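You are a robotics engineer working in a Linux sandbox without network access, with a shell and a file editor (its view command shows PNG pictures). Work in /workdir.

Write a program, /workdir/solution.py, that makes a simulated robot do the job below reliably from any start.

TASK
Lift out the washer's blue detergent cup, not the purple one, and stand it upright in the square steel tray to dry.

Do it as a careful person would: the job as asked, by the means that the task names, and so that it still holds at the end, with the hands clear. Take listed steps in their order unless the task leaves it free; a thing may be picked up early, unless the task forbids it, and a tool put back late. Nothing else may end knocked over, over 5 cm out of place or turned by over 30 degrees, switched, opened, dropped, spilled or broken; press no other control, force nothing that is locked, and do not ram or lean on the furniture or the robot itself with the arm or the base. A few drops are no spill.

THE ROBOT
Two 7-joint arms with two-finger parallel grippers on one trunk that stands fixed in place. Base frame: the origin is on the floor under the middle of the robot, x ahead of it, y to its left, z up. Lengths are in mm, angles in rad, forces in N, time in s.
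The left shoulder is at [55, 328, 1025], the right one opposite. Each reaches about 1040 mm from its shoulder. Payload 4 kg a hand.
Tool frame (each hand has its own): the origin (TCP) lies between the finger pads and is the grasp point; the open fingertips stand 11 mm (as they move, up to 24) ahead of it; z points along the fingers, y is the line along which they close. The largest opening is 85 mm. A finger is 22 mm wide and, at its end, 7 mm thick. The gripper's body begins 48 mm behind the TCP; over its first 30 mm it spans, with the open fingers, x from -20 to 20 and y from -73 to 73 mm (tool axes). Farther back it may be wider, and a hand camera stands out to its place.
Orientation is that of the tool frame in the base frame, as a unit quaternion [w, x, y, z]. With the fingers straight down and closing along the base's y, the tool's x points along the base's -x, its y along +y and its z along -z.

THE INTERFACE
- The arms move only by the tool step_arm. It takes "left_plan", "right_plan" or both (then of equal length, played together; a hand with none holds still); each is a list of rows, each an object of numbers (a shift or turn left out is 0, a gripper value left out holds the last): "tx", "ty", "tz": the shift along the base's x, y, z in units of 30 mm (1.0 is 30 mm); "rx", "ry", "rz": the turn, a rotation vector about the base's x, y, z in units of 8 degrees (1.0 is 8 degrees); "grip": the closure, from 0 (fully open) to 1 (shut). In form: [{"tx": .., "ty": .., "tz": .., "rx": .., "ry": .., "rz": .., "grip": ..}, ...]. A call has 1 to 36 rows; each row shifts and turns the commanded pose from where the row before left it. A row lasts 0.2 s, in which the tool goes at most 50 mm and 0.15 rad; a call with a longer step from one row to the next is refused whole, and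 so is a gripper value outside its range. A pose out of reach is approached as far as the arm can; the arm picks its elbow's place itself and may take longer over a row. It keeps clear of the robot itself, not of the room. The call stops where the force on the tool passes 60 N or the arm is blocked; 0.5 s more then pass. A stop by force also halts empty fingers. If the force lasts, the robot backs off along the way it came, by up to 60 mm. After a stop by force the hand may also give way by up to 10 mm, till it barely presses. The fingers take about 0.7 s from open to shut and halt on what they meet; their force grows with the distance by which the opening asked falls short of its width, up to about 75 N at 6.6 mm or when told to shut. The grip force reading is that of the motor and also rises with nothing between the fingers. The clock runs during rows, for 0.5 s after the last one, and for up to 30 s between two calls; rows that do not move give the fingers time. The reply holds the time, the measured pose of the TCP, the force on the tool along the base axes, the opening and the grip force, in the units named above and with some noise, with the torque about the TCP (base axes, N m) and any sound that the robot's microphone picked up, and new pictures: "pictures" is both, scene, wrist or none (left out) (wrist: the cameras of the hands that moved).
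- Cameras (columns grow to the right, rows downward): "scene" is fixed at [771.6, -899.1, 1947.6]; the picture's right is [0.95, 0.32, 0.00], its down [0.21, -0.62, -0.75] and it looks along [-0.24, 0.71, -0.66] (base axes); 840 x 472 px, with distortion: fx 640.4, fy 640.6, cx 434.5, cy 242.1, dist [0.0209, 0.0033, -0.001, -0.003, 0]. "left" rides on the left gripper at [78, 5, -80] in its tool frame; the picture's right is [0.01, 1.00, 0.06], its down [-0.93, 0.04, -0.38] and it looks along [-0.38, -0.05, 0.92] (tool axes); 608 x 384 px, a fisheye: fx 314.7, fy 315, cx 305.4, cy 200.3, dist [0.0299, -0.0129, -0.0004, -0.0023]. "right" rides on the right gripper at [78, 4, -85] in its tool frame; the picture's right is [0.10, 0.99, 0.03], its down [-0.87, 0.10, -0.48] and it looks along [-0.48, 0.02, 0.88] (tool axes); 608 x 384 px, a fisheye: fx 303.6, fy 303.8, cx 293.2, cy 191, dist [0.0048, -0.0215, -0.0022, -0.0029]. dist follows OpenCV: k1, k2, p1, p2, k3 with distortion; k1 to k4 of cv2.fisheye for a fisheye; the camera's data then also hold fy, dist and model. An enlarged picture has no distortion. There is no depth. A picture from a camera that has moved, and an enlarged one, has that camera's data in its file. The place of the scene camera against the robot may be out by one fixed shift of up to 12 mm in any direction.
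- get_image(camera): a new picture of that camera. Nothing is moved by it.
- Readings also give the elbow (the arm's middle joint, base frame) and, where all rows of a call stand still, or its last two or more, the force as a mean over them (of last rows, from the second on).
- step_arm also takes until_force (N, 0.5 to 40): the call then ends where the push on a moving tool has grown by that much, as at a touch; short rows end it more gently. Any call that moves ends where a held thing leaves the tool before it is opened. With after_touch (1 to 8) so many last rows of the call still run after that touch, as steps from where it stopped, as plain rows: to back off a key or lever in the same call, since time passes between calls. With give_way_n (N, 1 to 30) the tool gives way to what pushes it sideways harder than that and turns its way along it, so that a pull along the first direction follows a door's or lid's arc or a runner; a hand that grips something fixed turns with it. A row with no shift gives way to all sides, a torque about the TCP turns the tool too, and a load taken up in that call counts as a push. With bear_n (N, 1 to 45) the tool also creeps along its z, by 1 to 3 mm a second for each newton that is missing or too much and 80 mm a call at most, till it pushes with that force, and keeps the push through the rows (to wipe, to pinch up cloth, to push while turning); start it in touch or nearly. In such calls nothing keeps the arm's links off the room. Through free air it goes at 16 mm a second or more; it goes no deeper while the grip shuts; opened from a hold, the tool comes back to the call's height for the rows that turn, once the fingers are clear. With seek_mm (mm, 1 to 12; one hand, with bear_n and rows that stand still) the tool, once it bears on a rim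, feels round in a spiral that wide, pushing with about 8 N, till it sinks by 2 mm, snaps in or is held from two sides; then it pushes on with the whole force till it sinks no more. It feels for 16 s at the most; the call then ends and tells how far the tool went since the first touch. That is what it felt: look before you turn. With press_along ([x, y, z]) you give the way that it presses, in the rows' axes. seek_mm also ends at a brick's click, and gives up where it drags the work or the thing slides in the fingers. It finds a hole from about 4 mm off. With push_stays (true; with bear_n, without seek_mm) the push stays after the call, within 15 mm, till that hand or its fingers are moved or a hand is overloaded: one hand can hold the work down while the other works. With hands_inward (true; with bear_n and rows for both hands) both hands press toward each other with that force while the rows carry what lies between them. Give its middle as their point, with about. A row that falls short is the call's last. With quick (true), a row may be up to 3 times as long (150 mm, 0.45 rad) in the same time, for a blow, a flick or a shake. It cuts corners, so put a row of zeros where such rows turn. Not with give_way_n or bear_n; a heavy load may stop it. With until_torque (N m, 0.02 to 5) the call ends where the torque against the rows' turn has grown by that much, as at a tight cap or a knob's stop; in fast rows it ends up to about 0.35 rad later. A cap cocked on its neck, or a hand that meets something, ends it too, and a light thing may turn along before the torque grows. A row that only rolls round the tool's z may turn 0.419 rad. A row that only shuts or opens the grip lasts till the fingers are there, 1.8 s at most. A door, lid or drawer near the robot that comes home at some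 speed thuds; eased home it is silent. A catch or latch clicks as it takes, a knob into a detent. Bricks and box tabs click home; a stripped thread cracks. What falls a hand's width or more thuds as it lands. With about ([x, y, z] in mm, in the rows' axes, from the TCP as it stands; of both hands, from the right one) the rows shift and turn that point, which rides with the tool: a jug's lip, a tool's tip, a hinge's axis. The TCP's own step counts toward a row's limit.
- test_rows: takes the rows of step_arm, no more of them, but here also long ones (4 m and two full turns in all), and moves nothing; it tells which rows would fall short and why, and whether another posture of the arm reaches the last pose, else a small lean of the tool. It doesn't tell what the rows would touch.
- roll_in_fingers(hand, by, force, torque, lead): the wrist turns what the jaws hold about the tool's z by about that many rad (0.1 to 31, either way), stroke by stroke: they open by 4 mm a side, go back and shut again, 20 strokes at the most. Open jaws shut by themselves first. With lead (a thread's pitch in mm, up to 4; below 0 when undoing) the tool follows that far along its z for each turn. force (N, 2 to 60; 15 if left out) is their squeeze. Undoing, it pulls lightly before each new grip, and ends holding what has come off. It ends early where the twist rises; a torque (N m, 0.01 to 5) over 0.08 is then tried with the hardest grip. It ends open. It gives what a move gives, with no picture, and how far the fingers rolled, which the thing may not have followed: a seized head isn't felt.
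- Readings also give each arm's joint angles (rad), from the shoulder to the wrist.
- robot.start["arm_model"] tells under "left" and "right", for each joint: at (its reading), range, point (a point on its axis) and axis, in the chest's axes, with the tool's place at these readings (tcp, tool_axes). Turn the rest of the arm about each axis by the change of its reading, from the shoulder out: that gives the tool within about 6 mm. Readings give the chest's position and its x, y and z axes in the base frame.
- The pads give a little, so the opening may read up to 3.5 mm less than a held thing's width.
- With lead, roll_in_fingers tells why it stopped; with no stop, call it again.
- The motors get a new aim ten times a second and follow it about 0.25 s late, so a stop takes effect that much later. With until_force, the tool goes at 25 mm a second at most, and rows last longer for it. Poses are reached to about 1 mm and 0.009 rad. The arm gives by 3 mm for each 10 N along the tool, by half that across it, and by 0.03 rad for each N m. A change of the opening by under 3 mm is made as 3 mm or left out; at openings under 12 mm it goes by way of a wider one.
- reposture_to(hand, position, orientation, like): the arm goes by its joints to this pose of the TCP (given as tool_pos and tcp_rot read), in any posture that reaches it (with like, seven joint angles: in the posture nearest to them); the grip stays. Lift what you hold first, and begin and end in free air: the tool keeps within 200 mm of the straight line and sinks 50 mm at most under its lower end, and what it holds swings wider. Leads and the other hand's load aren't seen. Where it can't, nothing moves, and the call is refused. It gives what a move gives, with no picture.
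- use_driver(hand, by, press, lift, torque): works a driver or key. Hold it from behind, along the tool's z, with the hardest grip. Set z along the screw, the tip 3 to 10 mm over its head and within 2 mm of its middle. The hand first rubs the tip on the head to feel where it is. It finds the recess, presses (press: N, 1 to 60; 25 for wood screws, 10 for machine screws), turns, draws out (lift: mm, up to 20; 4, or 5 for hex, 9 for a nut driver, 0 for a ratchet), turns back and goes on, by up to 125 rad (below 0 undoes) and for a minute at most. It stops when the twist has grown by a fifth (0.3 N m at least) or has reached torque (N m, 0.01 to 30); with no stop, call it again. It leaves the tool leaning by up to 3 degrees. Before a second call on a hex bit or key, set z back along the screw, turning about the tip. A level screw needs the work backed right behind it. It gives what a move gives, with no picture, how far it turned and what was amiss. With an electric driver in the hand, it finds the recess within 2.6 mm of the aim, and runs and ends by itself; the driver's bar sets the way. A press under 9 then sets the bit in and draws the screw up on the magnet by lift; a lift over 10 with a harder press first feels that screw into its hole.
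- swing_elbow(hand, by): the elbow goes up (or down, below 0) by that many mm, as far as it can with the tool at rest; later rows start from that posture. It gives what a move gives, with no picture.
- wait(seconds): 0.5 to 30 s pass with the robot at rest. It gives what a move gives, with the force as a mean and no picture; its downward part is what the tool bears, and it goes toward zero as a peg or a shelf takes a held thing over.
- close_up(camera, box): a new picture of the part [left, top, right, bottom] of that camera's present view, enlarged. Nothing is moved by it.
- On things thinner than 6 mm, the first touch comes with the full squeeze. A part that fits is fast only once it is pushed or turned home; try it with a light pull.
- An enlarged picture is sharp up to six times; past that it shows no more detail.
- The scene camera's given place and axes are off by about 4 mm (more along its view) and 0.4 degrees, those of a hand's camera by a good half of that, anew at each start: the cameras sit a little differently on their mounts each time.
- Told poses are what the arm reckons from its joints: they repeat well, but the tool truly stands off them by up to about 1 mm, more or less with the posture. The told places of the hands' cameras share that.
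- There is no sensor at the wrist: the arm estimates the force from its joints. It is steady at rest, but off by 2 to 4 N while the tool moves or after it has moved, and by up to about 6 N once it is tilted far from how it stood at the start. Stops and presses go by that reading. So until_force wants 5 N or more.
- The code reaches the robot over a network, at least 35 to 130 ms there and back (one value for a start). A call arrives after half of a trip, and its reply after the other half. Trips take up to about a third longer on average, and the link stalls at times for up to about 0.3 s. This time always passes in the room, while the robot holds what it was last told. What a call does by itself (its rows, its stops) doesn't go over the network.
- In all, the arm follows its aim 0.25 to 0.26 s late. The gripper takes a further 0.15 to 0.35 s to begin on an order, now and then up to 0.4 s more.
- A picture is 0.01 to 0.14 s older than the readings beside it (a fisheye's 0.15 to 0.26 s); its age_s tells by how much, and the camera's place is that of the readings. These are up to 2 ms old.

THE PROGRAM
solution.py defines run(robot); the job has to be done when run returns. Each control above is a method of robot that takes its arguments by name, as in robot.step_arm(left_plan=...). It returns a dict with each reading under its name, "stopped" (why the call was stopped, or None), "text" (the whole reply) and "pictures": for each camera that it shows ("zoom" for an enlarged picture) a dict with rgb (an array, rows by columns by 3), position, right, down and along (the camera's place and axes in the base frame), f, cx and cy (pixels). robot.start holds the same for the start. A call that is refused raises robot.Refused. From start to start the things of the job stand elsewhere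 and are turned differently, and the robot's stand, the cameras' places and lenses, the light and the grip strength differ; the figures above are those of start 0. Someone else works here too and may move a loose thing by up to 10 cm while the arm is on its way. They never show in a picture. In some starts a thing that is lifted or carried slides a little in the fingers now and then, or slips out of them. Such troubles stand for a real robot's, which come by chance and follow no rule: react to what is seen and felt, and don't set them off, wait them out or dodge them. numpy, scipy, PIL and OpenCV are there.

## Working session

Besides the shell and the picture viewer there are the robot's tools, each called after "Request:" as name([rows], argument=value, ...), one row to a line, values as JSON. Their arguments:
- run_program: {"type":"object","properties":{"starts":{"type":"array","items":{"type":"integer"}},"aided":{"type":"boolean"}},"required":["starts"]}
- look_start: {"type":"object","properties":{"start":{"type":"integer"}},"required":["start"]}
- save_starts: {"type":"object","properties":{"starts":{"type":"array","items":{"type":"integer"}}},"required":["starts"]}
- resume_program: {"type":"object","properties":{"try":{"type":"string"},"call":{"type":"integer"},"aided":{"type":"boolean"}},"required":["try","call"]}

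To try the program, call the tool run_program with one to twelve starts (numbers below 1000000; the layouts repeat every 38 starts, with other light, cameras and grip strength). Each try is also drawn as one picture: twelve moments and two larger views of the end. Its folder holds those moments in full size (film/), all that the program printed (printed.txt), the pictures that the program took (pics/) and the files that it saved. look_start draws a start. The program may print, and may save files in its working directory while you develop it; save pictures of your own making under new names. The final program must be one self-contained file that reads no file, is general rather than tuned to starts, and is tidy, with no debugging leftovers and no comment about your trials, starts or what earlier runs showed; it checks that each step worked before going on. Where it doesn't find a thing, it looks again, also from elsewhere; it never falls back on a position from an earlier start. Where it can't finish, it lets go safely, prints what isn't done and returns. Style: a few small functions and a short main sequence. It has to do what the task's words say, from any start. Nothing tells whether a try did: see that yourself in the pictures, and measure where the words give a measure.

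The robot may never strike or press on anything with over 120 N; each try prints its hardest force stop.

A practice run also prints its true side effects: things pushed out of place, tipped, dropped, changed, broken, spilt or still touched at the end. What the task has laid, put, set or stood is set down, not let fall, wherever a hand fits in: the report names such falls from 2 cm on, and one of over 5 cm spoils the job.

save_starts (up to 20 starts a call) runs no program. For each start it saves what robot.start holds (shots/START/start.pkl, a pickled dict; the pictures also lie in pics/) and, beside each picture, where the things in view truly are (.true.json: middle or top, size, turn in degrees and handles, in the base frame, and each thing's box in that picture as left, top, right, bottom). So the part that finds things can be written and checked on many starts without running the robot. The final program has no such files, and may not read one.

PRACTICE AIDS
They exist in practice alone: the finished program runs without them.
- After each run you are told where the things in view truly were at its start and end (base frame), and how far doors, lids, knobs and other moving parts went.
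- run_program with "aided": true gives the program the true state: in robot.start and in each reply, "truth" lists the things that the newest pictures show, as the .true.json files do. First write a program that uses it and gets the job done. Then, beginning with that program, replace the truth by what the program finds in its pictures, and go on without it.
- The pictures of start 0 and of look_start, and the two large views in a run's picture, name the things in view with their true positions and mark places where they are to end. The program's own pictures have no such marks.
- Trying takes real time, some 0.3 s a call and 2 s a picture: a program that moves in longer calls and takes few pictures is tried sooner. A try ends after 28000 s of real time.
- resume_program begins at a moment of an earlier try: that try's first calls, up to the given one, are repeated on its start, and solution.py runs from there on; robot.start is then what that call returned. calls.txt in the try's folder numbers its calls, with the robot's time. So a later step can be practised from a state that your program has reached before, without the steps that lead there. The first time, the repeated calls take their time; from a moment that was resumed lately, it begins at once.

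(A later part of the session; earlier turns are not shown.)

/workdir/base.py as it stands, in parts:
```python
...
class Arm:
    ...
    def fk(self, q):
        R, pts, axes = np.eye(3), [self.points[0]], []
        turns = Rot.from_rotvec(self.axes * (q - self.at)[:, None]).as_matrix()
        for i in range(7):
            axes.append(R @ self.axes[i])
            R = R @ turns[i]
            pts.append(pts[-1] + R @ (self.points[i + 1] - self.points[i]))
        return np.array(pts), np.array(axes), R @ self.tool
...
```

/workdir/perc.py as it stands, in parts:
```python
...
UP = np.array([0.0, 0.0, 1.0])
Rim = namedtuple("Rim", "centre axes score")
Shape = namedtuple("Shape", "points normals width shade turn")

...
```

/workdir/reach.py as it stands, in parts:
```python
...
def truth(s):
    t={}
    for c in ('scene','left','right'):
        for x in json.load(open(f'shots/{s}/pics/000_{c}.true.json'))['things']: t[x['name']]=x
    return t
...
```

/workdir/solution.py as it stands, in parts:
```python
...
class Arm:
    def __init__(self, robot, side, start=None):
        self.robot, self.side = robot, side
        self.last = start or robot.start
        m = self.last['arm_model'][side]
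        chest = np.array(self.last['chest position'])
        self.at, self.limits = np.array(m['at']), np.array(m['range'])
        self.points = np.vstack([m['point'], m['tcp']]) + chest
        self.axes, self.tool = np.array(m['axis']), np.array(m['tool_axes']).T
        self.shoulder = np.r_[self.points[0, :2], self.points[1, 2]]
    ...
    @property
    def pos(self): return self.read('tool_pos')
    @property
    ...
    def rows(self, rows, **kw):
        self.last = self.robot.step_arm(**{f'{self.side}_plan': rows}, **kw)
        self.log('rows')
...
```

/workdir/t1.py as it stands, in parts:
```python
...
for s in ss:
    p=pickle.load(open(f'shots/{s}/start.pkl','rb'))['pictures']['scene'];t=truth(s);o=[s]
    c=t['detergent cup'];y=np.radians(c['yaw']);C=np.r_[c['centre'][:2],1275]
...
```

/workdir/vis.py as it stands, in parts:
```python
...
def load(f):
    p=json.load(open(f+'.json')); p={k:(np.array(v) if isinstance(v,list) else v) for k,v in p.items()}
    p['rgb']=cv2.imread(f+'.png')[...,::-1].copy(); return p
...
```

View /workdir/v/a.png

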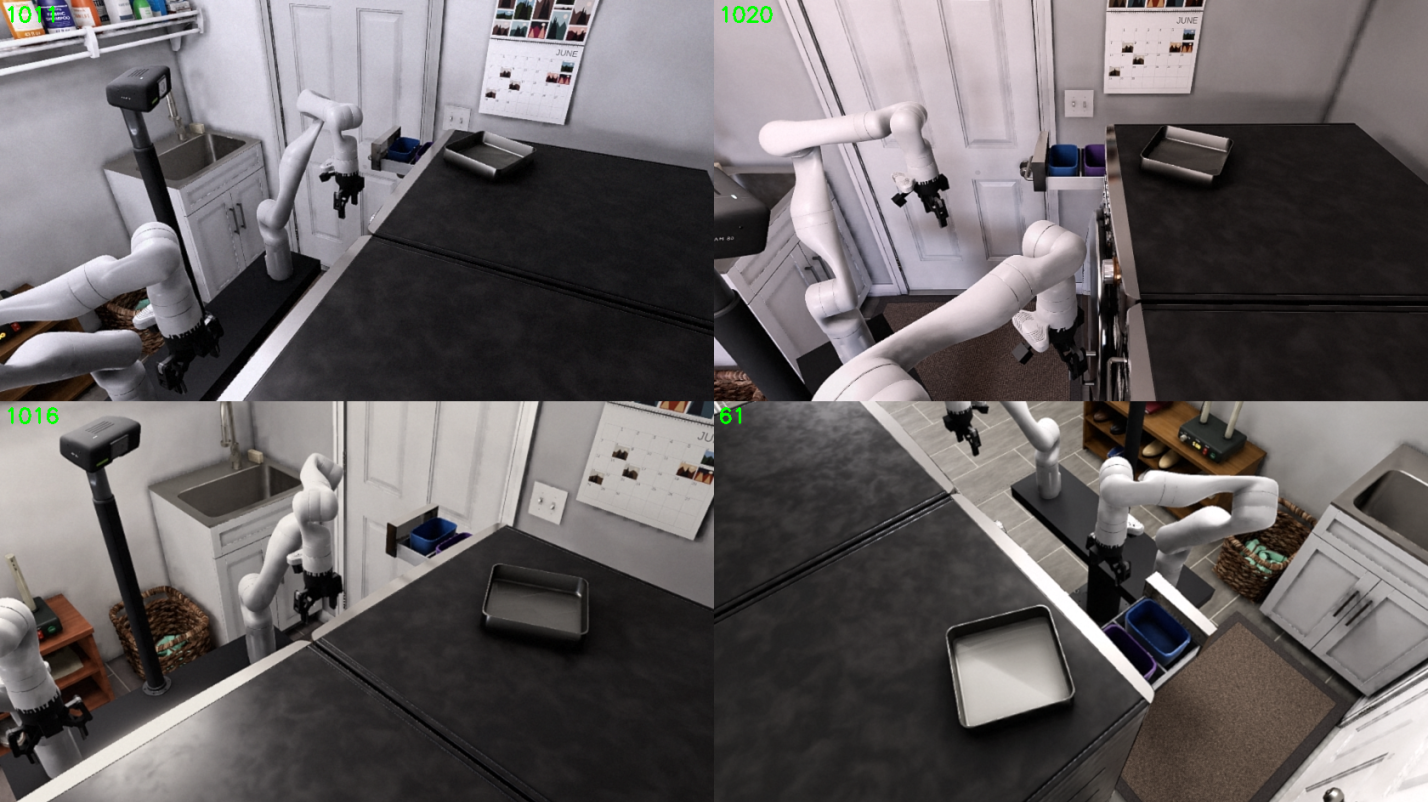

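```bash
cd /workdir; cat > main.py <<'E'
"""Lift the blue detergent cup out of the washer's drawer and stand it in the steel tray."""
from collections import namedtuple
from itertools import product

import cv2
import numpy as np
from numpy.linalg import norm
from scipy.spatial.transform import Rotation

UP = np.array([0.0, 0.0, 1.0])
UPPER_ARM, FOREARM, HAND, REACH = 421, 315, 310, 727
CUP_HEIGHT, TRAY_HEIGHT, TRAY_FLOOR = 66, 45, 4
FRONT = 140
DRAWER_HEIGHT = 1275

Rim = namedtuple("Rim", "centre axes score")
Shape = namedtuple("Shape", "points normals width shade turn")


class Setback(Exception):
    """A step did not have the result that the next one needs."""


def level(angle):
    return np.array([np.cos(angle), np.sin(angle), 0.0])


def turned(vector):
    return Rotation.from_rotvec(vector).as_matrix()


def bearing(v):
    return np.arctan2(v[1], v[0])


def tool_axes(heading, pitch):
    return Rotation.from_euler("ZYZ", [heading, np.pi / 2 + pitch, np.pi]).as_matrix()


def blueness(rgb):
    r, g, b = np.moveaxis(rgb, -1, 0)
    vivid = np.clip(((b - r) / (b + 12) - 0.2) / 0.15, 0, 1)
    hue = (g - r) / np.maximum(b - r, 1)
    return np.sqrt(b) * vivid * np.clip((hue + 0.12) / 0.15, 0, 1) * np.clip((0.8 - hue) / 0.15, 0, 1)


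def lightness(rgb):
    return np.sqrt(rgb.min(axis=-1))


def rim_shape(quarter, width, shade, turn):
    half = np.vstack([quarter, np.multiply(quarter, [-1, 1])[-2::-1]])
    ring = np.vstack([half, -half[1:]])
    along = np.r_[0, np.cumsum(norm(np.diff(ring, axis=0), axis=1))]
    at = np.linspace(0, along[-1], 160, endpoint=False)
    points = np.column_stack([np.interp(at, along, ring[:, 0]), np.interp(at, along, ring[:, 1]), 0 * at])
    normals = np.cross(np.roll(points, -1, 0) - np.roll(points, 1, 0), UP)
    return Shape(points, normals / norm(normals, axis=1)[:, None], width, shade, turn)


CUP = rim_shape([(64.7, 0), (63, 29), (57.5, 35.6), (47, 39), (0, 40)], 4.4, blueness, 180)
TRAY = rim_shape([(99, 0), (99, 79), (96.3, 89), (89, 96.3), (79, 99), (0, 99)], 4.0, lightness, 90)


def project(pic, points):
    x, y, z = np.moveaxis((points - pic["position"]) @ np.c_[pic["right"], pic["down"], pic["along"]], -1, 0)
    k = pic.get("dist", np.zeros(5))
    if pic.get("model") == "fisheye":
        r = np.hypot(x, y) + 1e-9
        t = np.minimum(np.arctan2(r, z), 1.4)
        s = t * np.polyval([*k[::-1], 1], t * t) / r
        x, y = x * s, y * s
    else:
        x, y = np.clip([x, y] / np.maximum(z, 1), -1.5, 1.5)
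        r = x * x + y * y
        s = np.polyval([k[4], k[1], k[0], 1], r) + 2 * k[2] * y + 2 * k[3] * x
        x, y = x * s + k[3] * r, y * s + k[2] * r
    return np.stack([pic["cx"] + pic["f"] * x, pic["cy"] + pic.get("fy", pic["f"]) * y], -1).astype(np.float32)


def sample(image, pic, points):
    return cv2.remap(image, project(pic, points), None, cv2.INTER_LINEAR, borderValue=np.nan)


def shaded(pic, shape):
    return shape.shade(cv2.GaussianBlur(pic["rgb"].astype(np.float32), (0, 0), 0.7))


def search_rim(pics, shape, near, span):
    cell = 2.0
    size = int(norm(shape.points, axis=1).max() / cell) + 4
    ticks = cell * np.arange(-size - span // cell, size + span // cell + 1)
    grid = near + np.dstack([*np.meshgrid(ticks, ticks), np.zeros((len(ticks),) * 2)])
    edges = 0
    for pic in pics:
        plan = cv2.GaussianBlur(sample(shaded(pic, shape), pic, grid), (0, 0), 1.0)
        slope = np.nan_to_num(np.dstack(np.gradient(plan)[::-1]))
        edges = edges + slope / (norm(slope, axis=2, keepdims=True) + 0.25) / len(pics)
    best = Rim(near, np.eye(3), -1)
    for yaw in np.radians(np.arange(0, shape.turn, shape.turn / 45)):
        axes, stencil = turned(yaw * UP), np.zeros((2 * size + 1, 2 * size + 1, 2), np.float32)
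        for side in (-1, 1):
            col, row, _ = np.round((shape.points + 3 * side * shape.normals) @ axes.T / cell + size).astype(int).T
            np.add.at(stencil, (row, col), -side * (shape.normals @ axes.T)[:, :2] / (2 * len(row)))
        _, score, _, (col, row) = cv2.minMaxLoc(cv2.matchTemplate(edges, stencil, cv2.TM_CCORR))
        if score > best.score:
            best = Rim(grid[row + size, col + size], axes, score)
    return best


def fit_rim(pics, shape, guess, tilt=0.0):
    shades = [shaded(pic, shape) for pic in pics]
    rng = np.random.default_rng(0)
    tries = rng.normal(size=(200, 6)) * [4, 4, 6, tilt, tilt, 0.03]
    sight = pics[-1]["position"] - guess.centre
    tries[:, :2] += tries[:, 2:3] * sight[:2] / sight[2]
    for _ in range(14):
        axes = turned(tries[:, 3:]) @ guess.axes
        scores = 0
        for pic, shade in zip(pics, shades):
            inner, middle, outer = (sample(shade, pic, (shape.points + k * shape.width * shape.normals) @ axes.transpose(0, 2, 1)
                                           + guess.centre + tries[:, None, :3]) for k in (-1, 0, 1))
            steps = np.nan_to_num([middle - inner, middle - outer])
            scores = scores + (steps / (np.abs(steps) + 1.0)).mean(axis=(0, 2)) / len(pics)
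        best = tries[np.argsort(-scores)[:25]]
        tries = rng.multivariate_normal(best.mean(axis=0), 1.5 * np.cov(best.T), len(tries))
    return Rim(guess.centre + best[:, :3].mean(axis=0), turned(best[:, 3:].mean(axis=0)) @ guess.axes, scores.max())


def locate(pics, shape, near, span, rises=(0,)):
    found = [fit_rim(pics, shape, search_rim(pics, shape, near + rise * UP, span)) for rise in rises]
    return max(found, key=lambda rim: rim.score)


class Arm:
    def __init__(self, robot, side):
        self.robot, self.side, self.reply = robot, side, robot.start
        model = robot.start["arm_model"][side]
        self.shoulder = np.r_[model["point"][0][:2], 0] + robot.start["chest position"]
        self.mirror = np.sign(model["axis"][0][2])

    def read(self, name):
        return np.array(self.reply[f"{self.side}_{name}"])

    @property
    def pos(self):
        return self.read("tool_pos")

    @property
    def axes(self):
        return Rotation.from_quat(np.roll(self.read("tcp_rot"), -1)).as_matrix()

    def stretch(self, pos, axes):
        return pos - HAND * axes[:, 2] - self.shoulder

    def reaches(self, pos, axes):
        return norm(self.stretch(pos, axes)) <= REACH

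    def flattened(self, pos, axes):
        for _ in range(45):
            if not self.reaches(pos, axes):
                axes = axes @ turned([0, 0.01, 0])
        return axes

    def posture(self, pos, axes):
        stretch = self.stretch(pos, axes)
        d = min(norm(stretch), REACH)
        lean = np.arccos(stretch[2] / norm(stretch)) - np.arccos((UPPER_ARM**2 + d * d - FOREARM**2) / (2 * UPPER_ARM * d))
        bend = np.arccos((d * d - UPPER_ARM**2 - FOREARM**2) / (2 * UPPER_ARM * FOREARM))
        forearm = Rotation.from_euler("ZY", [bearing(stretch), lean + bend])
        twist, nod, roll = (forearm.inv() * Rotation.from_matrix(axes * [-1, -1, 1])).as_euler("ZYZ")
        joints = np.array([bearing(stretch), lean, 0, bend, -twist, nod, -roll])
        joints[::2] *= self.mirror
        return joints, self.shoulder + UPPER_ARM * (np.sin(lean) * level(bearing(stretch)) + np.cos(lean) * UP)

    def step(self, rows, **options):
        self.reply = self.robot.step_arm(**{f"{self.side}_plan": rows}, **options)

    def glide(self, pos, axes, stride, **options):
        shift, turn = pos - self.pos, Rotation.from_matrix(self.flattened(pos, axes) @ self.axes.T).as_rotvec()
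        count = int(np.clip(np.ceil(max(norm(shift), 350 * norm(turn)) / stride), 1, 36))
        row = np.r_[shift / 30, np.degrees(turn) / 8] / count
        self.step([dict(zip(("tx", "ty", "tz", "rx", "ry", "rz"), row.tolist()))] * count, **options)

    def check_at(self, pos):
        if self.reply["stopped"] or norm(self.pos - pos) > 8:
            raise Setback(self.reply["stopped"] or "the hand fell short of its aim")

    def move(self, pos, axes=None, stride=35):
        self.glide(pos, self.axes if axes is None else axes, stride)
        self.check_at(pos)

    def feel(self, pos, axes):
        self.glide(pos, axes, 2, until_force=5)
        return bool(self.reply["stopped"])

    def swing(self, pos, axes):
        axes = self.flattened(pos, axes)
        self.reply = self.robot.reposture_to(
            hand=self.side, position=pos.tolist(), like=self.posture(pos, axes)[0].tolist(),
            orientation=np.roll(Rotation.from_matrix(axes).as_quat(), 1).tolist())
        self.check_at(pos)

    def open(self, gap):
        self.step([{"grip": 1 - gap / 85}] * 3)

    def picture(self):
        return self.robot.get_image(camera=self.side)["pictures"][self.side]


def scene_picture(robot, point, radius, shift=0):
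    whole = robot.start["pictures"]["scene"]
    corners = project(whole, point + radius * np.array([level(a) for a in range(12)]))
    box = np.clip([corners.min(axis=0), corners.max(axis=0)], 0, whole["rgb"].shape[1::-1])
    pic = robot.close_up(camera="scene", box=box.astype(int).ravel().tolist())["pictures"]["zoom"]
    return {**pic, "position": pic["position"] + shift}


def washer_frame(cup):
    flip = np.sign(cup.centre @ cup.axes[:, 1])
    return cup._replace(axes=cup.axes * [flip, flip, 1])


def elbow_room(arm, washer, pos, axes):
    elbow = arm.posture(pos, axes)[1]
    links = np.vstack([np.linspace(arm.shoulder, elbow, 15), np.linspace(elbow, pos - HAND * axes[:, 2], 12)])
    _, depth, height = ((links - washer.centre) @ washer.axes).T
    return np.hypot(np.maximum(FRONT - depth, 0), np.maximum(height - 42, 0)).min()


def plan_placing(arm, washer, tray, pitch, hold):
    """hold: cup centre from the TCP in the level frame of the heading."""
    options = []
    for turn, dx, dy in product(np.radians(np.arange(-45, 46, 5)), *[np.arange(-28, 29, 7)] * 2):
        heading = bearing(tray.centre - arm.shoulder) + turn
        frame = turned(heading * UP)
        if np.abs(CUP.points @ frame.T @ tray.axes + [dx, dy, 0]).max() > 83:
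            continue
        pos = tray.centre + tray.axes @ [dx, dy, CUP_HEIGHT + TRAY_FLOOR - TRAY_HEIGHT] - frame @ hold
        axes = tool_axes(heading, pitch)
        spare = REACH - norm(arm.stretch(pos, axes))
        if spare >= 0:
            room = elbow_room(arm, washer, pos, axes)
            options.append((min(room, 110) + 0.4 * min(spare, 40) - 0.5 * np.hypot(dx, dy) - 3 * abs(turn), room, heading, pos))
    return max(options, key=lambda o: o[0], default=None)


def look_at(arm, point, heading, back, above):
    arm.move(point - back * level(heading) + above * UP, tool_axes(heading, 0.42))
    return arm.picture()


def run(robot):
    scene = robot.start["pictures"]["scene"]
    rough = search_rim([scene], CUP, np.array([600, 0, DRAWER_HEIGHT]), 900)
    washer = washer_frame(search_rim([scene_picture(robot, rough.centre, 160)], CUP, rough.centre, 80))
    right, inward, _ = washer.axes.T
    heading = bearing(-right)
    arms = [Arm(robot, s) for s in ("right", "left")]
    arm = next(a for a in arms if a.reaches(washer.centre + 40 * inward + 10 * right, tool_axes(heading, 0.1)))
    middle = washer.centre + washer.axes @ [250, 380, 87]
    arm.move(arm.shoulder + 190 * level(bearing(arm.pos - arm.shoulder)) + 360 * UP)
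    h = bearing(middle - arm.shoulder)
    arm.swing(middle - 240 * level(h) + 130 * UP, tool_axes(h, 0.35))
    first = arm.picture()
    tray = locate([first], TRAY, middle, 350, (-20, 0, 20))
    tray = fit_rim([first, look_at(arm, tray.centre, bearing(tray.centre - arm.shoulder), 140, 80)], TRAY, tray)
    shift = tray.centre - locate([scene_picture(robot, tray.centre, 250)], TRAY, tray.centre, 50).centre
    first = look_at(arm, washer.centre + 20 * inward, heading, 120, 140)
    cup = locate([first], CUP, washer.centre, 100, (-15, 0, 15))
    cup = washer = washer_frame(fit_rim([first, look_at(arm, cup.centre + 20 * inward, heading, 85, 60)], CUP, cup))
    right, inward, _ = washer.axes.T
    heading = bearing(-right)
    spot = cup.centre + 40 * inward + 12 * right
    for pitch in np.radians(np.arange(30, 11, -2)):
        place = arm.reaches(spot + 20 * UP, tool_axes(heading, pitch)) and plan_placing(arm, washer, tray, pitch, np.array([12, 40, -5]))
        if place and (place[1] > 100 or pitch < 0.25):
            break
    print("pitch", np.degrees(pitch), place)
    axes = tool_axes(heading, pitch)
    arm.open(14)
    arm.move(spot + 30 * UP, axes, 20)
    arm.picture()
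    arm.feel(spot - 10 * UP, axes)
    arm.move(arm.pos + 1.5 * UP, axes)
    arm.open(0)
    hold = np.array([12, 40, cup.centre[2] - arm.pos[2]])
    print("hold", hold)
    arm.move(arm.pos + 55 * UP + 2 * inward, axes, 12)
    high = tray.centre[2] + CUP_HEIGHT + 25 - hold[2]
    pos = np.r_[arm.pos[:2], high]
    while not arm.reaches(pos, tool_axes(heading, pitch - 0.12)):
        pos += 5 * right
    arm.move(pos, axes, 20)
    arm.picture()
    for _ in range(3):
        _, room, h, pos = plan_placing(arm, washer, tray, pitch, hold)
        axes = tool_axes(h, pitch)
        arm.move(np.r_[pos[:2], high], axes, 22)
        pics = [scene_picture(robot, tray.centre, 250, shift), arm.picture()]
        frame = arm.axes @ tool_axes(0, pitch).T
        fit_rim(pics, CUP, Rim(arm.pos + frame @ hold, frame, 0), 0.06)
        old, tray = tray, locate(pics, TRAY, tray.centre, 150)
        if norm(old.centre - tray.centre) < 6:
            break
    arm.feel(pos - 15 * UP, axes)
    arm.open(20)
    arm.move(arm.pos + 45 * UP - 10 * level(h), stride=12)
    arm.open(85)
    pics = [look_at(arm, tray.centre, bearing(tray.centre - arm.shoulder), 140, 100)]
    pics = [scene_picture(robot, tray.centre, 250, shift)] + pics
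    locate(pics, TRAY, tray.centre, 100)
    locate(pics, CUP, tray.centre + 25 * UP, 100)
E
cat > dbg.py <<'E'


# ---- practice logging ----
np.set_printoptions(precision=1, suppress=True, linewidth=220)
_T = {}
def _upd(r):
    t = r.get('truth')
    if t is None: return
    if isinstance(t, dict): t = t.get('things', t)
    for x in t: _T[x['name']] = x
def _ts(nm):
    x = _T.get(nm)
    return f"{np.array(x['centre'])} y{x['yaw']:.0f} t{x['tilt']}" if x else ''
class _R:
    def __init__(s, r): s._r = r; s.start = r.start; s.Refused = r.Refused; s.n = 0; _upd(r.start)
    def __getattr__(s, k):
        f = getattr(s._r, k)
        def g(**kw):
            s.n += 1
            try: r = f(**kw)
            except s._r.Refused as e:
                print(s.n, k, 'REFUSED', e); raise
            _upd(r)
            h = kw.get('hand') or ('left' if 'left_plan' in kw else 'right' if 'right_plan' in kw else None)
            if h and f'{h}_tool_pos' in r:
                R = Rotation.from_quat(np.roll(r[h + '_tcp_rot'], -1)).as_matrix()
                snd = [l for l in r['text'].split('\n') if any(w in l.lower() for w in ('sound', 'thud', 'click', 'hear'))]
                print(s.n, k[:4], 't', r['t'], np.array(r[h + '_tool_pos']), 'h%.0f p%.0f' % (np.degrees(bearing(R[:, 2])), np.degrees(np.arcsin(-R[2, 2]))), 'q', np.array(r[h + '_joint angles']), 'F', np.array(r[h + '_wrist_force']), 'gap', r[h + '_finger_gap'], 'STOP ' + r['stopped'][:90] if r['stopped'] else '', *snd)
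            else:
                print(s.n, k, 'cup', _ts('detergent cup'), 'tray', _ts('steel tray'))
            return r
        return g
def _wrap(f):
    def g(pics, shape, *a, **kw):
        r = f(pics, shape, *a, **kw)
        nm = 'detergent cup' if shape is CUP else 'steel tray'
        x = _T.get(nm); e = ''
        if x:
            c = r.centre - r.axes[:, 2] * (33 if shape is CUP else 22.5)
            e = f"err {c - x['centre']} yaw {(np.degrees(bearing(r.axes[:, 0])) - x['yaw'] + shape.turn / 2) % shape.turn - shape.turn / 2:.1f} truetilt {x['tilt']}"
        print('    ', f.__name__, nm[-4:], len(pics), r.centre, 'yaw %.1f tilt %.1f score %.2f' % (np.degrees(bearing(r.axes[:, 0])), np.degrees(np.arccos(min(1, r.axes[2, 2]))), r.score), e)
        return r
    return g
fit_rim = _wrap(fit_rim)
_run = run
def run(robot):
    import contextlib, io, traceback
    buf = io.StringIO()
    with contextlib.redirect_stdout(buf):
        try: _run(_R(robot))
        except Exception: print('CRASH', traceback.format_exc()[-600:])
    open('log.txt', 'w').write(buf.getvalue())
    print('\n'.join(l[:200] for l in buf.getvalue().split('\n') if l and not l[0].isdigit() and l[0] != ' '))
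E
cat main.py dbg.py > solution.py
```

```text
(no output)
```

Request:
run_program(starts=[16,29,23,34], aided=true)

```text
start 16: the program ran to its end; ended at 6 s after 2 calls; force stops 0; side effects: none; picture: runs/008_start16/film.png
truly, at the start (base frame, mm): detergent cup middle [796.0, 86.0, 1247.0], turned -146.0 degrees; steel tray middle [930.0, -358.0, 1345.0], turned -104.0 degrees; dryer door middle [184.0, -613.0, 898.0], turned to 0.0 degrees (shut 0.0, open 105.0); washer door middle [707.0, -161.0, 898.0], turned to 0.0 degrees (shut 0.0, open 105.0)
truly, at the end (base frame, mm): detergent cup middle [796.0, 86.0, 1247.0], turned -146.0 degrees; steel tray middle [930.0, -358.0, 1345.0], turned -104.0 degrees; dryer water drawer middle [393.0, -509.0, 1248.0], slid to 0.0 (shut 0.0, open 215.0); dryer power button middle [263.0, -545.0, 1234.0], slid to -0.0 (shut 0.0, open 2.0); dryer temperature button middle [227.0, -575.0, 1234.0], slid to -0.0 (shut 0.0, open 2.0); dryer dry level button middle [195.0, -603.0, 1234.0], slid to -0.0 (shut 0.0, open 2.0)
truly, parts that move: dryer door turns from 0 (shut) to 105 (open) degrees: 0 at the start, 0 to 0 on the way, 0 at the end; washer door turns from 0 (shut) to 105 (open) degrees: 0 at the start, 0 to 0 on the way, 0 at the end; dryer water drawer slides from 0 (shut) to 215 (open) mm: 0 at the start, 0 to 0 on the way, 0 at the end; dryer power button slides from 0 (shut) to 2 (open) mm: -0 at the start, -0 to -0 on the way, -0 at the end; dryer temperature button slides from 0 (shut) to 2 (open) mm: -0 at the start, -0 to -0 on the way, -0 at the end; dryer dry level button slides from 0 (shut) to 2 (open) mm: -0 at the start, -0 to -0 on the way, -0 at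 the end
CRASH Traceback (most recent call last):
<run_path>.Setback: the hand fell short of its aim

start 29: the program ran to its end; ended at 5 s after 2 calls; force stops 0; side effects: none; picture: runs/008_start29/film.png
truly, at the start (base frame, mm): detergent cup middle [765.0, 260.0, 1235.0], turned -128.0 degrees; steel tray middle [865.0, -32.0, 1333.0], turned -134.0 degrees; dryer water drawer middle [471.0, -388.0, 1235.0], slid to 0.0 (shut 0.0, open 215.0); washer program dial middle [570.0, -156.0, 1251.0], turned to 0.0 degrees (shut 0.0, open 280.0); dryer door middle [284.0, -529.0, 886.0], turned to 0.0 degrees (shut 0.0, open 105.0); washer dispenser drawer middle [742.0, 279.0, 1235.0], slid to 197.8 (shut 0.0, open 215.0)
truly, at the end (base frame, mm): detergent cup middle [765.0, 260.0, 1235.0], turned -128.0 degrees; steel tray middle [865.0, -32.0, 1333.0], turned -134.0 degrees; dryer power button middle [350.0, -448.0, 1222.0], slid to -0.0 (shut 0.0, open 2.0); dryer water drawer middle [471.0, -388.0, 1235.0], slid to 0.0 (shut 0.0, open 215.0); dryer temperature button middle [320.0, -484.0, 1222.0], slid to -0.0 (shut 0.0, open 2.0); dryer dry level button middle [293.0, -518.0, 1222.0], slid to -0.0 (shut 0.0, open 2.0); dryer signal button middle [267.0, -552.0, 1222.0], slid to -0.0 (shut 0.0, open 2.0); washer program dial middle [570.0, -156.0, 1251.0], turned to 0.0 degrees (shut 0.0, open 280.0); washer dispenser drawer middle [742.0, 279.0, 1235.0], slid to 197.8 (shut 0.0, open 215.0)
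truly, parts that move: dryer water drawer slides from 0 (shut) to 215 (open) mm: 0 at the start, 0 to 0 on the way, 0 at the end; washer program dial turns from 0 (shut) to 280 (open) degrees: 0 at the start, 0 to 0 on the way, 0 at the end; dryer door turns from 0 (shut) to 105 (open) degrees: 0 at the start, 0 to 0 on the way, 0 at the end; washer dispenser drawer slides from 0 (shut) to 215 (open) mm: 197.8 at the start, 197.8 to 197.8 on the way, 197.8 at the end; dryer power button slides from 0 (shut) to 2 (open) mm: -0 at the start, -0 to -0 on the way, -0 at the end; dryer temperature button slides from 0 (shut) to 2 (open) mm: -0 at the start, -0 to -0 on the way, -0 at the end; dryer dry level button slides from 0 (shut) to 2 (open) mm: -0 at the start, -0 to -0 on the way, -0 at the end; dryer signal button slides from 0 (shut) to 2 (open) mm: -0 at the start, -0 to -0 on the way, -0 at the end
CRASH Traceback (most recent call last):
<run_path>.Setback: the hand fell short of its aim

start 23: the program ran to its end; ended at 6 s after 2 calls; force stops 0; side effects: none; picture: runs/008_start23/film.png
truly, at the start (base frame, mm): detergent cup middle [470.0, 584.0, 1237.0], turned -91.0 degrees; steel tray middle [773.0, 484.0, 1335.0], turned -24.0 degrees; washer dispenser drawer middle [440.0, 584.0, 1238.0], slid to 196.8 (shut 0.0, open 215.0); dryer door middle [566.0, -335.0, 888.0], turned to 0.0 degrees (shut 0.0, open 105.0); washer door middle [580.0, 356.0, 888.0], turned to 0.0 degrees (shut 0.0, open 105.0); softener cup middle [572.0, 583.0, 1237.0], turned -91.0 degrees
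truly, at the end (base frame, mm): detergent cup middle [470.0, 584.0, 1237.0], turned -91.0 degrees; steel tray middle [773.0, 484.0, 1335.0], turned -24.0 degrees; washer dispenser drawer middle [440.0, 584.0, 1238.0], slid to 196.8 (shut 0.0, open 215.0); dryer door middle [566.0, -335.0, 888.0], turned to 0.0 degrees (shut 0.0, open 105.0); softener cup middle [572.0, 583.0, 1237.0], turned -91.0 degrees
truly, parts that move: washer dispenser drawer slides from 0 (shut) to 215 (open) mm: 196.8 at the start, 196.8 to 196.8 on the way, 196.8 at the end; dryer door turns from 0 (shut) to 105 (open) degrees: 0 at the start, 0 to 0 on the way, 0 at the end; washer door turns from 0 (shut) to 105 (open) degrees: 0 at the start, 0 to 0 on the way, 0 at the end
CRASH Traceback (most recent call last):
<run_path>.Setback: the hand fell short of its aim

start 34: the program ran to its end; ended at 6 s after 2 calls; force stops 0; side effects: none; picture: runs/008_start34/film.png
truly, at the start (base frame, mm): detergent cup middle [650.0, -450.0, 1251.0], turned -180.0 degrees; steel tray middle [606.0, -713.0, 1348.0], turned -102.0 degrees; washer program dial middle [216.0, -561.0, 1266.0], turned to 0.0 degrees (shut 0.0, open 280.0); washer dispenser drawer middle [663.0, -420.0, 1251.0], slid to 204.1 (shut 0.0, open 215.0); washer door middle [437.0, -571.0, 902.0], turned to 0.0 degrees (shut 0.0, open 105.0); softener cup middle [651.0, -552.0, 1251.0], turned -180.0 degrees
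truly, at the end (base frame, mm): detergent cup middle [650.0, -450.0, 1251.0], turned -180.0 degrees; steel tray middle [606.0, -713.0, 1348.0], turned -102.0 degrees; washer start button middle [353.0, -567.0, 1238.0], slid to -0.0 (shut 0.0, open 2.0); washer program dial middle [216.0, -561.0, 1266.0], turned to 0.0 degrees (shut 0.0, open 280.0); washer signal button middle [410.0, -566.0, 1238.0], slid to -0.0 (shut 0.0, open 2.0); washer dispenser drawer middle [663.0, -420.0, 1251.0], slid to 204.1 (shut 0.0, open 215.0); softener cup middle [651.0, -552.0, 1251.0], turned -180.0 degrees; dryer water drawer middle [-28.0, -628.0, 1251.0], slid to 0.0 (shut 0.0, open 215.0)
truly, parts that move: washer program dial turns from 0 (shut) to 280 (open) degrees: 0 at the start, 0 to 0 on the way, 0 at the end; washer dispenser drawer slides from 0 (shut) to 215 (open) mm: 204.1 at the start, 204.1 to 204.1 on the way, 204.1 at the end; washer door turns from 0 (shut) to 105 (open) degrees: 0 at the start, 0 to 0 on the way, 0 at the end; dryer water drawer slides from 0 (shut) to 215 (open) mm: 0 at the start, 0 to 0 on the way, 0 at the end; washer start button slides from 0 (shut) to 2 (open) mm: -0 at the start, -0 to -0 on the way, -0 at the end; washer signal button slides from 0 (shut) to 2 (open) mm: -0 at the start, -0 to -0 on the way, -0 at the end
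CRASH Traceback (most recent call last):
<run_path>.Setback: the hand fell short of its aim
```

```bash
cd /workdir; for s in 16 29 23 34; do grep '^2' runs/008_start$s/log.txt; done
```

```text
2 step t 5.6 [ 303.4 -334.7 1274.4] h0 p90 q [ 2.2  0.2  2.5  1.2 -0.1  2.1 -2.9] F [-0.2  1.4  0.1] gap 85.2 
2 step t 4.6 [ 293.1 -274.8 1279.9] h18 p90 q [ 0.2 -0.1 -0.   1.2 -0.   2.   2.9] F [ 1.  -0.4 -1.7] gap 85.3 
2 step t 5.5 [ 303.4  333.8 1275.2] h0 p90 q [ 1.1 -0.2  0.8  1.2  0.1  2.   2.9] F [ 1.2 -0.2 -0.5] gap 85.1 
2 step t 5.7 [ 303.6 -334.8 1274.3] h0 p90 q [ 2.2  0.2  2.5  1.2 -0.1  2.  -2.9] F [ 2.9 -0.1 -0.8] gap 85.0 
```

```bash
cd /workdir; python3 - <<'E'
s=open('main.py').read()
s=s.replace("arm.move(arm.shoulder + 190 * level(bearing(arm.pos - arm.shoulder)) + 360 * UP)","out = bearing(arm.pos - arm.shoulder)\n    arm.move(np.r_[(arm.shoulder + 310 * level(out))[:2], middle[2] + 80], tool_axes(0, 0.8) * [-1, -1, 1])")
open('main.py','w').write(s)
E
cat main.py dbg.py > solution.py
```

```text
(no output)
```

Request:
run_program(starts=[16,23], aided=true)

```text
start 16: the program ran to its end; ended at 5 s after 3 calls; force stops 0; side effects: none; picture: runs/009_start16/film.png
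truly, at the start (base frame, mm): detergent cup middle [796.0, 86.0, 1247.0], turned -146.0 degrees; steel tray middle [930.0, -358.0, 1345.0], turned -104.0 degrees; dryer door middle [184.0, -613.0, 898.0], turned to 0.0 degrees (shut 0.0, open 105.0); washer door middle [707.0, -161.0, 898.0], turned to 0.0 degrees (shut 0.0, open 105.0)
truly, at the end (base frame, mm): detergent cup middle [796.0, 86.0, 1247.0], turned -146.0 degrees; steel tray middle [930.0, -358.0, 1345.0], turned -104.0 degrees; washer program dial middle [533.0, -299.0, 1263.0], turned to 0.0 degrees (shut 0.0, open 280.0); dryer water drawer middle [393.0, -509.0, 1248.0], slid to 0.0 (shut 0.0, open 215.0); dryer power button middle [263.0, -545.0, 1234.0], slid to -0.0 (shut 0.0, open 2.0); washer start button middle [640.0, -213.0, 1234.0], slid to -0.0 (shut 0.0, open 2.0); washer signal button middle [683.0, -175.0, 1234.0], slid to -0.0 (shut 0.0, open 2.0); washer spin speed button middle [715.0, -147.0, 1234.0], slid to -0.0 (shut 0.0, open 2.0)
truly, parts that move: dryer door turns from 0 (shut) to 105 (open) degrees: 0 at the start, 0 to 0 on the way, 0 at the end; washer door turns from 0 (shut) to 105 (open) degrees: 0 at the start, 0 to 0 on the way, 0 at the end; washer program dial turns from 0 (shut) to 280 (open) degrees: 0 at the start, 0 to 0 on the way, 0 at the end; dryer water drawer slides from 0 (shut) to 215 (open) mm: 0 at the start, 0 to 0 on the way, 0 at the end; dryer power button slides from 0 (shut) to 2 (open) mm: -0 at the start, -0 to -0 on the way, -0 at the end; washer start button slides from 0 (shut) to 2 (open) mm: -0 at the start, -0 to -0 on the way, -0 at the end; washer signal button slides from 0 (shut) to 2 (open) mm: -0 at the start, -0 to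 -0 on the way, -0 at the end; washer spin speed button slides from 0 (shut) to 2 (open) mm: -0 at the start, -0 to -0 on the way, -0 at the end
CRASH lf.posture(pos, axes)[0].tolist(),
Refused: it found no way there; nothing moved

start 23: the program ran to its end; ended at 5 s after 3 calls; force stops 0; side effects: none; picture: runs/009_start23/film.png
truly, at the start (base frame, mm): detergent cup middle [470.0, 584.0, 1237.0], turned -91.0 degrees; steel tray middle [773.0, 484.0, 1335.0], turned -24.0 degrees; washer dispenser drawer middle [440.0, 584.0, 1238.0], slid to 196.8 (shut 0.0, open 215.0); dryer door middle [566.0, -335.0, 888.0], turned to 0.0 degrees (shut 0.0, open 105.0); washer door middle [580.0, 356.0, 888.0], turned to 0.0 degrees (shut 0.0, open 105.0); softener cup middle [572.0, 583.0, 1237.0], turned -91.0 degrees
truly, at the end (base frame, mm): detergent cup middle [470.0, 584.0, 1237.0], turned -91.0 degrees; steel tray middle [773.0, 484.0, 1335.0], turned -24.0 degrees; dryer door middle [566.0, -335.0, 888.0], turned to 0.0 degrees (shut 0.0, open 105.0); washer dispenser drawer middle [440.0, 584.0, 1238.0], slid to 196.8 (shut 0.0, open 215.0); softener cup middle [572.0, 583.0, 1237.0], turned -91.0 degrees
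truly, parts that move: washer dispenser drawer slides from 0 (shut) to 215 (open) mm: 196.8 at the start, 196.8 to 196.8 on the way, 196.8 at the end; dryer door turns from 0 (shut) to 105 (open) degrees: 0 at the start, 0 to 0 on the way, 0 at the end; washer door turns from 0 (shut) to 105 (open) degrees: 0 at the start, 0 to 0 on the way, 0 at the end
CRASH lf.posture(pos, axes)[0].tolist(),
Refused: it found no way there; nothing moved
```

```bash
cd /workdir; for s in 16 23; do grep '^2' runs/009_start$s/log.txt; done; cat > t2.py <<'E'
import pickle,types,numpy as np,base,main
from main import *
from reach import truth
for s,side,q0 in ((16,'right',None),(23,'left',None),(3,'right',None)):
    st=pickle.load(open(f'shots/{s}/start.pkl','rb'));rb=types.SimpleNamespace(start=st)
    A=base.Arm(rb,side);B=main.Arm(rb,side)
    c=truth(s)['detergent cup'];y=np.radians(c['yaw']);m=np.r_[c['centre'][:2],1275]+250*level(y)+380*level(y+np.pi/2)+87*UP
    h=bearing(m-B.shoulder);pos=m-240*level(h)+130*UP;ax=tool_axes(h,.35)
    q,_=B.posture(pos,ax);P,_,R=A.fk(q);print(s,q,P[-1],pos,np.abs(R-ax).max())
    ax=tool_axes(h+.5,.35);q,_=B.posture(pos,ax);P,_,R=A.fk(q);print(s,q,P[-1],pos,np.abs(R-ax).max())
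E
python3 t2.py
```

```text
2 step t 5.3 [ 369.5 -335.3 1443.2] h0 p46 q [ 1.9  0.4  2.9  1.  -0.7  1.9 -2.6] F [1.7 0.9 2.4] gap 85.2 
2 step t 5.3 [ 370.1  335.2 1442.1] h-0 p46 q [ 1.5 -0.4  0.4  1.   0.9  1.9  2.6] F [ 2.4 -1.7  0.1] gap 85.1 
16 [-0.05 -0.15  0.    1.2  -0.    0.87  0.  ] [ 560.65 -354.94 1491.66] [ 561.56 -356.31 1492.  ] 0.0001499411880902822
16 [-0.57  0.02  0.    1.05 -0.98  1.3   0.88] [ 561.23 -355.13 1491.92] [ 561.56 -356.31 1492.  ] 8.392743315638329e-05
23 [ 0.   -0.05 -0.    1.11  0.    0.86 -0.  ] [ 604.5   326.82 1491.59] [ 605.58  328.2  1492.  ] 6.898634411041165e-05
23 [ 0.45  0.11 -0.    0.94  0.93  1.26 -0.84] [ 604.24  327.13 1491.3 ] [ 605.58  328.2  1492.  ] 0.00011744232814497879
3 [-0.13 -0.23  0.    1.25 -0.    0.9   0.  ] [ 519.19 -389.35 1491.55] [ 520.02 -390.87 1492.  ] 0.00012153847280904628
3 [-0.72 -0.06  0.    1.12 -1.02  1.36  0.92] [ 519.85 -389.64 1491.81] [ 520.02 -390.87 1492.  ] 0.00014680887452117597
```

```bash
cd /workdir; cat > t2.py <<'E'
import pickle,types,numpy as np,base,main
from main import *
from reach import truth
for s,side,q0 in ((16,'right',[1.9,.4,2.9,1,-.7,1.9,-2.6]),(23,'left',[1.5,-.4,.4,1,.9,1.9,2.6])):
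    st=pickle.load(open(f'shots/{s}/start.pkl','rb'));rb=types.SimpleNamespace(start=st)
    A=base.Arm(rb,side);B=main.Arm(rb,side)
    c=truth(s)['detergent cup'];y=np.radians(c['yaw']);m=np.r_[c['centre'][:2],1275]+250*level(y)+380*level(y+np.pi/2)+87*UP
    h=bearing(m-B.shoulder);pos=m-240*level(h)+130*UP;ax=tool_axes(h,.35)
    q,_=B.posture(pos,ax)
    for qq in np.linspace(q0,q,7):
        P,_,R=A.fk(qq);print(P[-1],P[3],P[5])
E
python3 t2.py; grep -o "^rows.*" runs/003_start3/printed.txt | head -1
```

```text
[ 353.49 -324.24 1440.71] [  23.44 -167.92 1411.74] [ 143.94 -305.19 1667.69]
[ 445.55 -367.2  1391.95] [  75.91 -198.16 1424.37] [ 260.32 -336.78 1638.03]
[ 509.73 -408.12 1351.08] [ 103.71 -242.88 1434.35] [ 332.08 -378.37 1602.77]
[ 551.18 -434.36 1335.91] [ 104.36 -289.46 1441.41] [ 360.36 -410.18 1578.38]
[ 573.75 -439.09 1357.65] [  80.95 -325.59 1445.11] [ 352.46 -419.23 1573.12]
[ 576.94 -415.91 1415.25] [  41.58 -341.59 1445.05] [ 318.11 -397.38 1583.94]
[ 560.65 -354.94 1491.66] [  -2.18 -332.26 1440.98] [ 270.29 -339.92 1597.75]
[ 379.61  342.95 1444.81] [  54.49  491.6  1413.29] [ 162.69  338.21 1665.52]
[ 391.9   311.13 1460.7 ] [  21.73  463.77 1421.92] [ 157.35  313.66 1662.62]
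[ 416.96  281.81 1470.93] [   2.2   430.74 1429.25] [ 169.09  290.85 1656.04]
[ 454.48  262.16 1476.82] [  -3.86  397.31 1435.23] [ 195.71  276.46 1646.01]
[ 501.85  259.16 1480.67] [   2.23  368.   1439.87] [ 232.82  275.92 1632.77]
[ 554.24  279.09 1484.97] [  17.78  346.55 1443.14] [ 274.45  292.73 1616.58]
[ 604.5   326.82 1491.59] [  39.06  335.52 1445.04] [ 313.79  328.06 1597.77]
rows t 1.8 pos [ 293.1 -274.6 1279.7] q [ 0.2  -0.09 -0.02  1.18 -0.    2.05  2.92] el [  22.  -343.1 1444.1] F [-0.8  0.2 -0.9] gap 85.3 0.0 stop None
```

```bash
cd /workdir; cat main.py > solution.py; cat >> solution.py <<'E'

def run(robot):
    scene = robot.start["pictures"]["scene"]
    rough = search_rim([scene], CUP, np.array([600, 0, DRAWER_HEIGHT]), 900)
    washer = washer_frame(search_rim([scene_picture(robot, rough.centre, 160)], CUP, rough.centre, 80))
    right, inward, _ = washer.axes.T
    heading = bearing(-right)
    arms = [Arm(robot, s) for s in ("right", "left")]
    arm = next(a for a in arms if a.reaches(washer.centre + 40 * inward + 10 * right, tool_axes(heading, 0.1)))
    middle = washer.centre + washer.axes @ [250, 380, 87]
    out = bearing(arm.pos - arm.shoulder)
    arm.move(np.r_[(arm.shoulder + 310 * level(out))[:2], middle[2] + 80], tool_axes(0, 0.8) * [-1, -1, 1])
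    h = bearing(middle - arm.shoulder)
    print('M', washer.centre, middle, h)
    for back, up, dh in [(240, 130, 0), (240, 130, 0.05), (200, 130, 0), (140, 130, 0), (140, 100, .2)]:
        pos, axes = middle - back * level(h) + up * UP, tool_axes(h + dh, 0.35)
        print('TRY', pos, arm.posture(pos, axes)[0].round(2).tolist(), np.roll(Rotation.from_matrix(axes).as_quat(), 1).round(3).tolist())
        try:
            arm.swing(pos, axes); print('OK', arm.reply['t'], arm.read('joint angles'))
        except robot.Refused as e: print('R', e)
E
cat dbg.py >> solution.py
```

```text
(no output)
```

Request:
run_program(starts=[23], aided=true)

```text
start 23: the program ran to its end; ended at 15 s after 7 calls; force stops 0; side effects: none; picture: runs/010_start23/film.png
truly, at the start (base frame, mm): detergent cup middle [470.0, 584.0, 1237.0], turned -91.0 degrees; steel tray middle [773.0, 484.0, 1335.0], turned -24.0 degrees; washer dispenser drawer middle [440.0, 584.0, 1238.0], slid to 196.8 (shut 0.0, open 215.0); dryer door middle [566.0, -335.0, 888.0], turned to 0.0 degrees (shut 0.0, open 105.0); washer door middle [580.0, 356.0, 888.0], turned to 0.0 degrees (shut 0.0, open 105.0); softener cup middle [572.0, 583.0, 1237.0], turned -91.0 degrees
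truly, at the end (base frame, mm): detergent cup middle [470.0, 584.0, 1237.0], turned -91.0 degrees; steel tray middle [773.0, 484.0, 1335.0], turned -24.0 degrees; dryer door middle [566.0, -335.0, 888.0], turned to 0.0 degrees (shut 0.0, open 105.0); softener cup middle [572.0, 583.0, 1237.0], turned -91.0 degrees; washer dispenser drawer middle [440.0, 584.0, 1238.0], slid to 196.8 (shut 0.0, open 215.0)
truly, parts that move: washer dispenser drawer slides from 0 (shut) to 215 (open) mm: 196.8 at the start, 196.8 to 196.8 on the way, 196.8 at the end; dryer door turns from 0 (shut) to 105 (open) degrees: 0 at the start, 0 to 0 on the way, 0 at the end; washer door turns from 0 (shut) to 105 (open) degrees: 0 at the start, 0 to 0 on the way, 0 at the end
M [ 476.  586. 1275.] [ 847.   322.9 1362. ] -0.009032945282429409
TRY [ 607.1  325.1 1492. ] [0.01, -0.05, -0.0, 1.11, 0.0, 0.86, -0.0] [0.003, 0.819, -0.004, 0.573]
R it found no way there; nothing moved
TRY [ 607.1  325.1 1492. ] [0.07, -0.04, -0.0, 1.11, 0.13, 0.86, -0.12] [-0.012, 0.819, 0.017, 0.573]
R it found no way there; nothing moved
TRY [ 647.1  324.7 1492. ] [0.01, 0.05, -0.0, 1.01, 0.0, 0.86, -0.0] [0.003, 0.819, -0.004, 0.573]
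R it found no way there; nothing moved
TRY [ 707.   324.2 1492. ] [0.01, 0.2, -0.0, 0.83, 0.0, 0.89, -0.0] [0.003, 0.819, -0.004, 0.573]
R it found no way there; nothing moved
TRY [ 707.   324.2 1462. ] [0.17, 0.19, -0.0, 0.96, 0.45, 0.85, -0.44] [-0.055, 0.816, 0.078, 0.571]
OK 14.8 [ 0.2  0.2  0.   1.   0.4  0.8 -0.4]
```

```bash
cd /workdir; python3 - <<'E'
s=open('main.py').read()
s=s.replace("    arm.swing(middle - 240 * level(h) + 130 * UP, tool_axes(h, 0.35))\n","""    arm.move(arm.pos, arm.axes @ turned(arm.mirror * arm.read("joint angles")[6] * UP), 48)
    pos = np.r_[(arm.shoulder + 565 * level(h))[:2], middle[2] + 125]
    arm.move(pos, tool_axes(h, 0.35))
    arm.reply = robot.swing_elbow(hand=arm.side, by=150)
    arm.swing(pos, tool_axes(h, 0.35))
""")
open('main.py','w').write(s)
E
cat main.py dbg.py > solution.py
```

```text
(no output)
```

Request:
run_program(starts=[16,23], aided=true)

```text
start 16: the program ran to its end; ended at 65 s after 33 calls; force stops 0; side effects: none; picture: runs/011_start16/film.png
truly, at the start (base frame, mm): detergent cup middle [796.0, 86.0, 1247.0], turned -146.0 degrees; steel tray middle [930.0, -358.0, 1345.0], turned -104.0 degrees; dryer door middle [184.0, -613.0, 898.0], turned to 0.0 degrees (shut 0.0, open 105.0); washer door middle [707.0, -161.0, 898.0], turned to 0.0 degrees (shut 0.0, open 105.0)
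truly, at the end (base frame, mm): detergent cup middle [917.0, -358.0, 1359.0], turned 163.0 degrees; steel tray middle [930.0, -358.0, 1345.0], turned -104.0 degrees; softener cup middle [863.0, 5.0, 1247.0], turned -139.0 degrees
truly, parts that move: dryer door turns from 0 (shut) to 105 (open) degrees: 0 at the start, 0 to 0 on the way, 0 at the end; washer door turns from 0 (shut) to 105 (open) degrees: 0 at the start, 0 to 0 on the way, 0 at the end; washer dispenser drawer slides from 0 (shut) to 215 (open) mm: 209.2 at the start, 209.2 to 209.2 on the way, 209.2 at the end; washer spin speed button slides from 0 (shut) to 2 (open) mm: -0 at the start, -0 to -0 on the way, -0 at the end; washer temperature button slides from 0 (shut) to 2 (open) mm: -0 at the start, -0 to -0 on the way, -0 at the end
pitch 14.0 (np.float64(84.67246358364679), np.float64(84.10906013749019), np.float64(-0.297672280803708), array([ 894.5, -392.8, 1395.5]))
hold [ 12.   40.  -14.9]

start 23: the program ran to its end; ended at 58 s after 33 calls; force stops 0; side effects: none; picture: runs/011_start23/film.png
truly, at the start (base frame, mm): detergent cup middle [470.0, 584.0, 1237.0], turned -91.0 degrees; steel tray middle [773.0, 484.0, 1335.0], turned -24.0 degrees; washer dispenser drawer middle [440.0, 584.0, 1238.0], slid to 196.8 (shut 0.0, open 215.0); dryer door middle [566.0, -335.0, 888.0], turned to 0.0 degrees (shut 0.0, open 105.0); washer door middle [580.0, 356.0, 888.0], turned to 0.0 degrees (shut 0.0, open 105.0); softener cup middle [572.0, 583.0, 1237.0], turned -91.0 degrees
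truly, at the end (base frame, mm): detergent cup middle [774.0, 481.0, 1349.0], turned -168.0 degrees; steel tray middle [773.0, 484.0, 1335.0], turned -24.0 degrees; softener cup middle [571.0, 581.0, 1237.0], turned -93.0 degrees; dryer door middle [566.0, -335.0, 888.0], turned to 0.0 degrees (shut 0.0, open 105.0); washer dispenser drawer middle [440.0, 584.0, 1238.0], slid to 196.8 (shut 0.0, open 215.0); dryer water drawer middle [629.0, -110.0, 1238.0], slid to 0.0 (shut 0.0, open 215.0); washer program dial middle [566.0, 134.0, 1253.0], turned to 0.0 degrees (shut 0.0, open 280.0)
truly, parts that move: washer dispenser drawer slides from 0 (shut) to 215 (open) mm: 196.8 at the start, 196.8 to 196.8 on the way, 196.8 at the end; dryer door turns from 0 (shut) to 105 (open) degrees: 0 at the start, 0 to 0 on the way, 0 at the end; washer door turns from 0 (shut) to 105 (open) degrees: 0 at the start, 0 to 0 on the way, 0 at the end; dryer dry level button slides from 0 (shut) to 2 (open) mm: -0 at the start, -0 to -0 on the way, -0 at the end; dryer temperature button slides from 0 (shut) to 2 (open) mm: -0 at the start, -0 to -0 on the way, -0 at the end; dryer power button slides from 0 (shut) to 2 (open) mm: -0 at the start, -0 to -0 on the way, -0 at the end; washer program dial turns from 0 (shut) to 280 (open) degrees: 0 at the start, 0 to 0 on the way, 0 at the end; dryer water drawer slides from 0 (shut) to 215 (open) mm: 0 at the start, 0 to 0 on the way, 0 at the end
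pitch 29.999999999999996 (np.float64(126.0), np.float64(249.13562669420895), np.float64(0.21118124548247308), array([ 772.4,  441.8, 1384.4]))
hold [12.  40.  -2.9]
```

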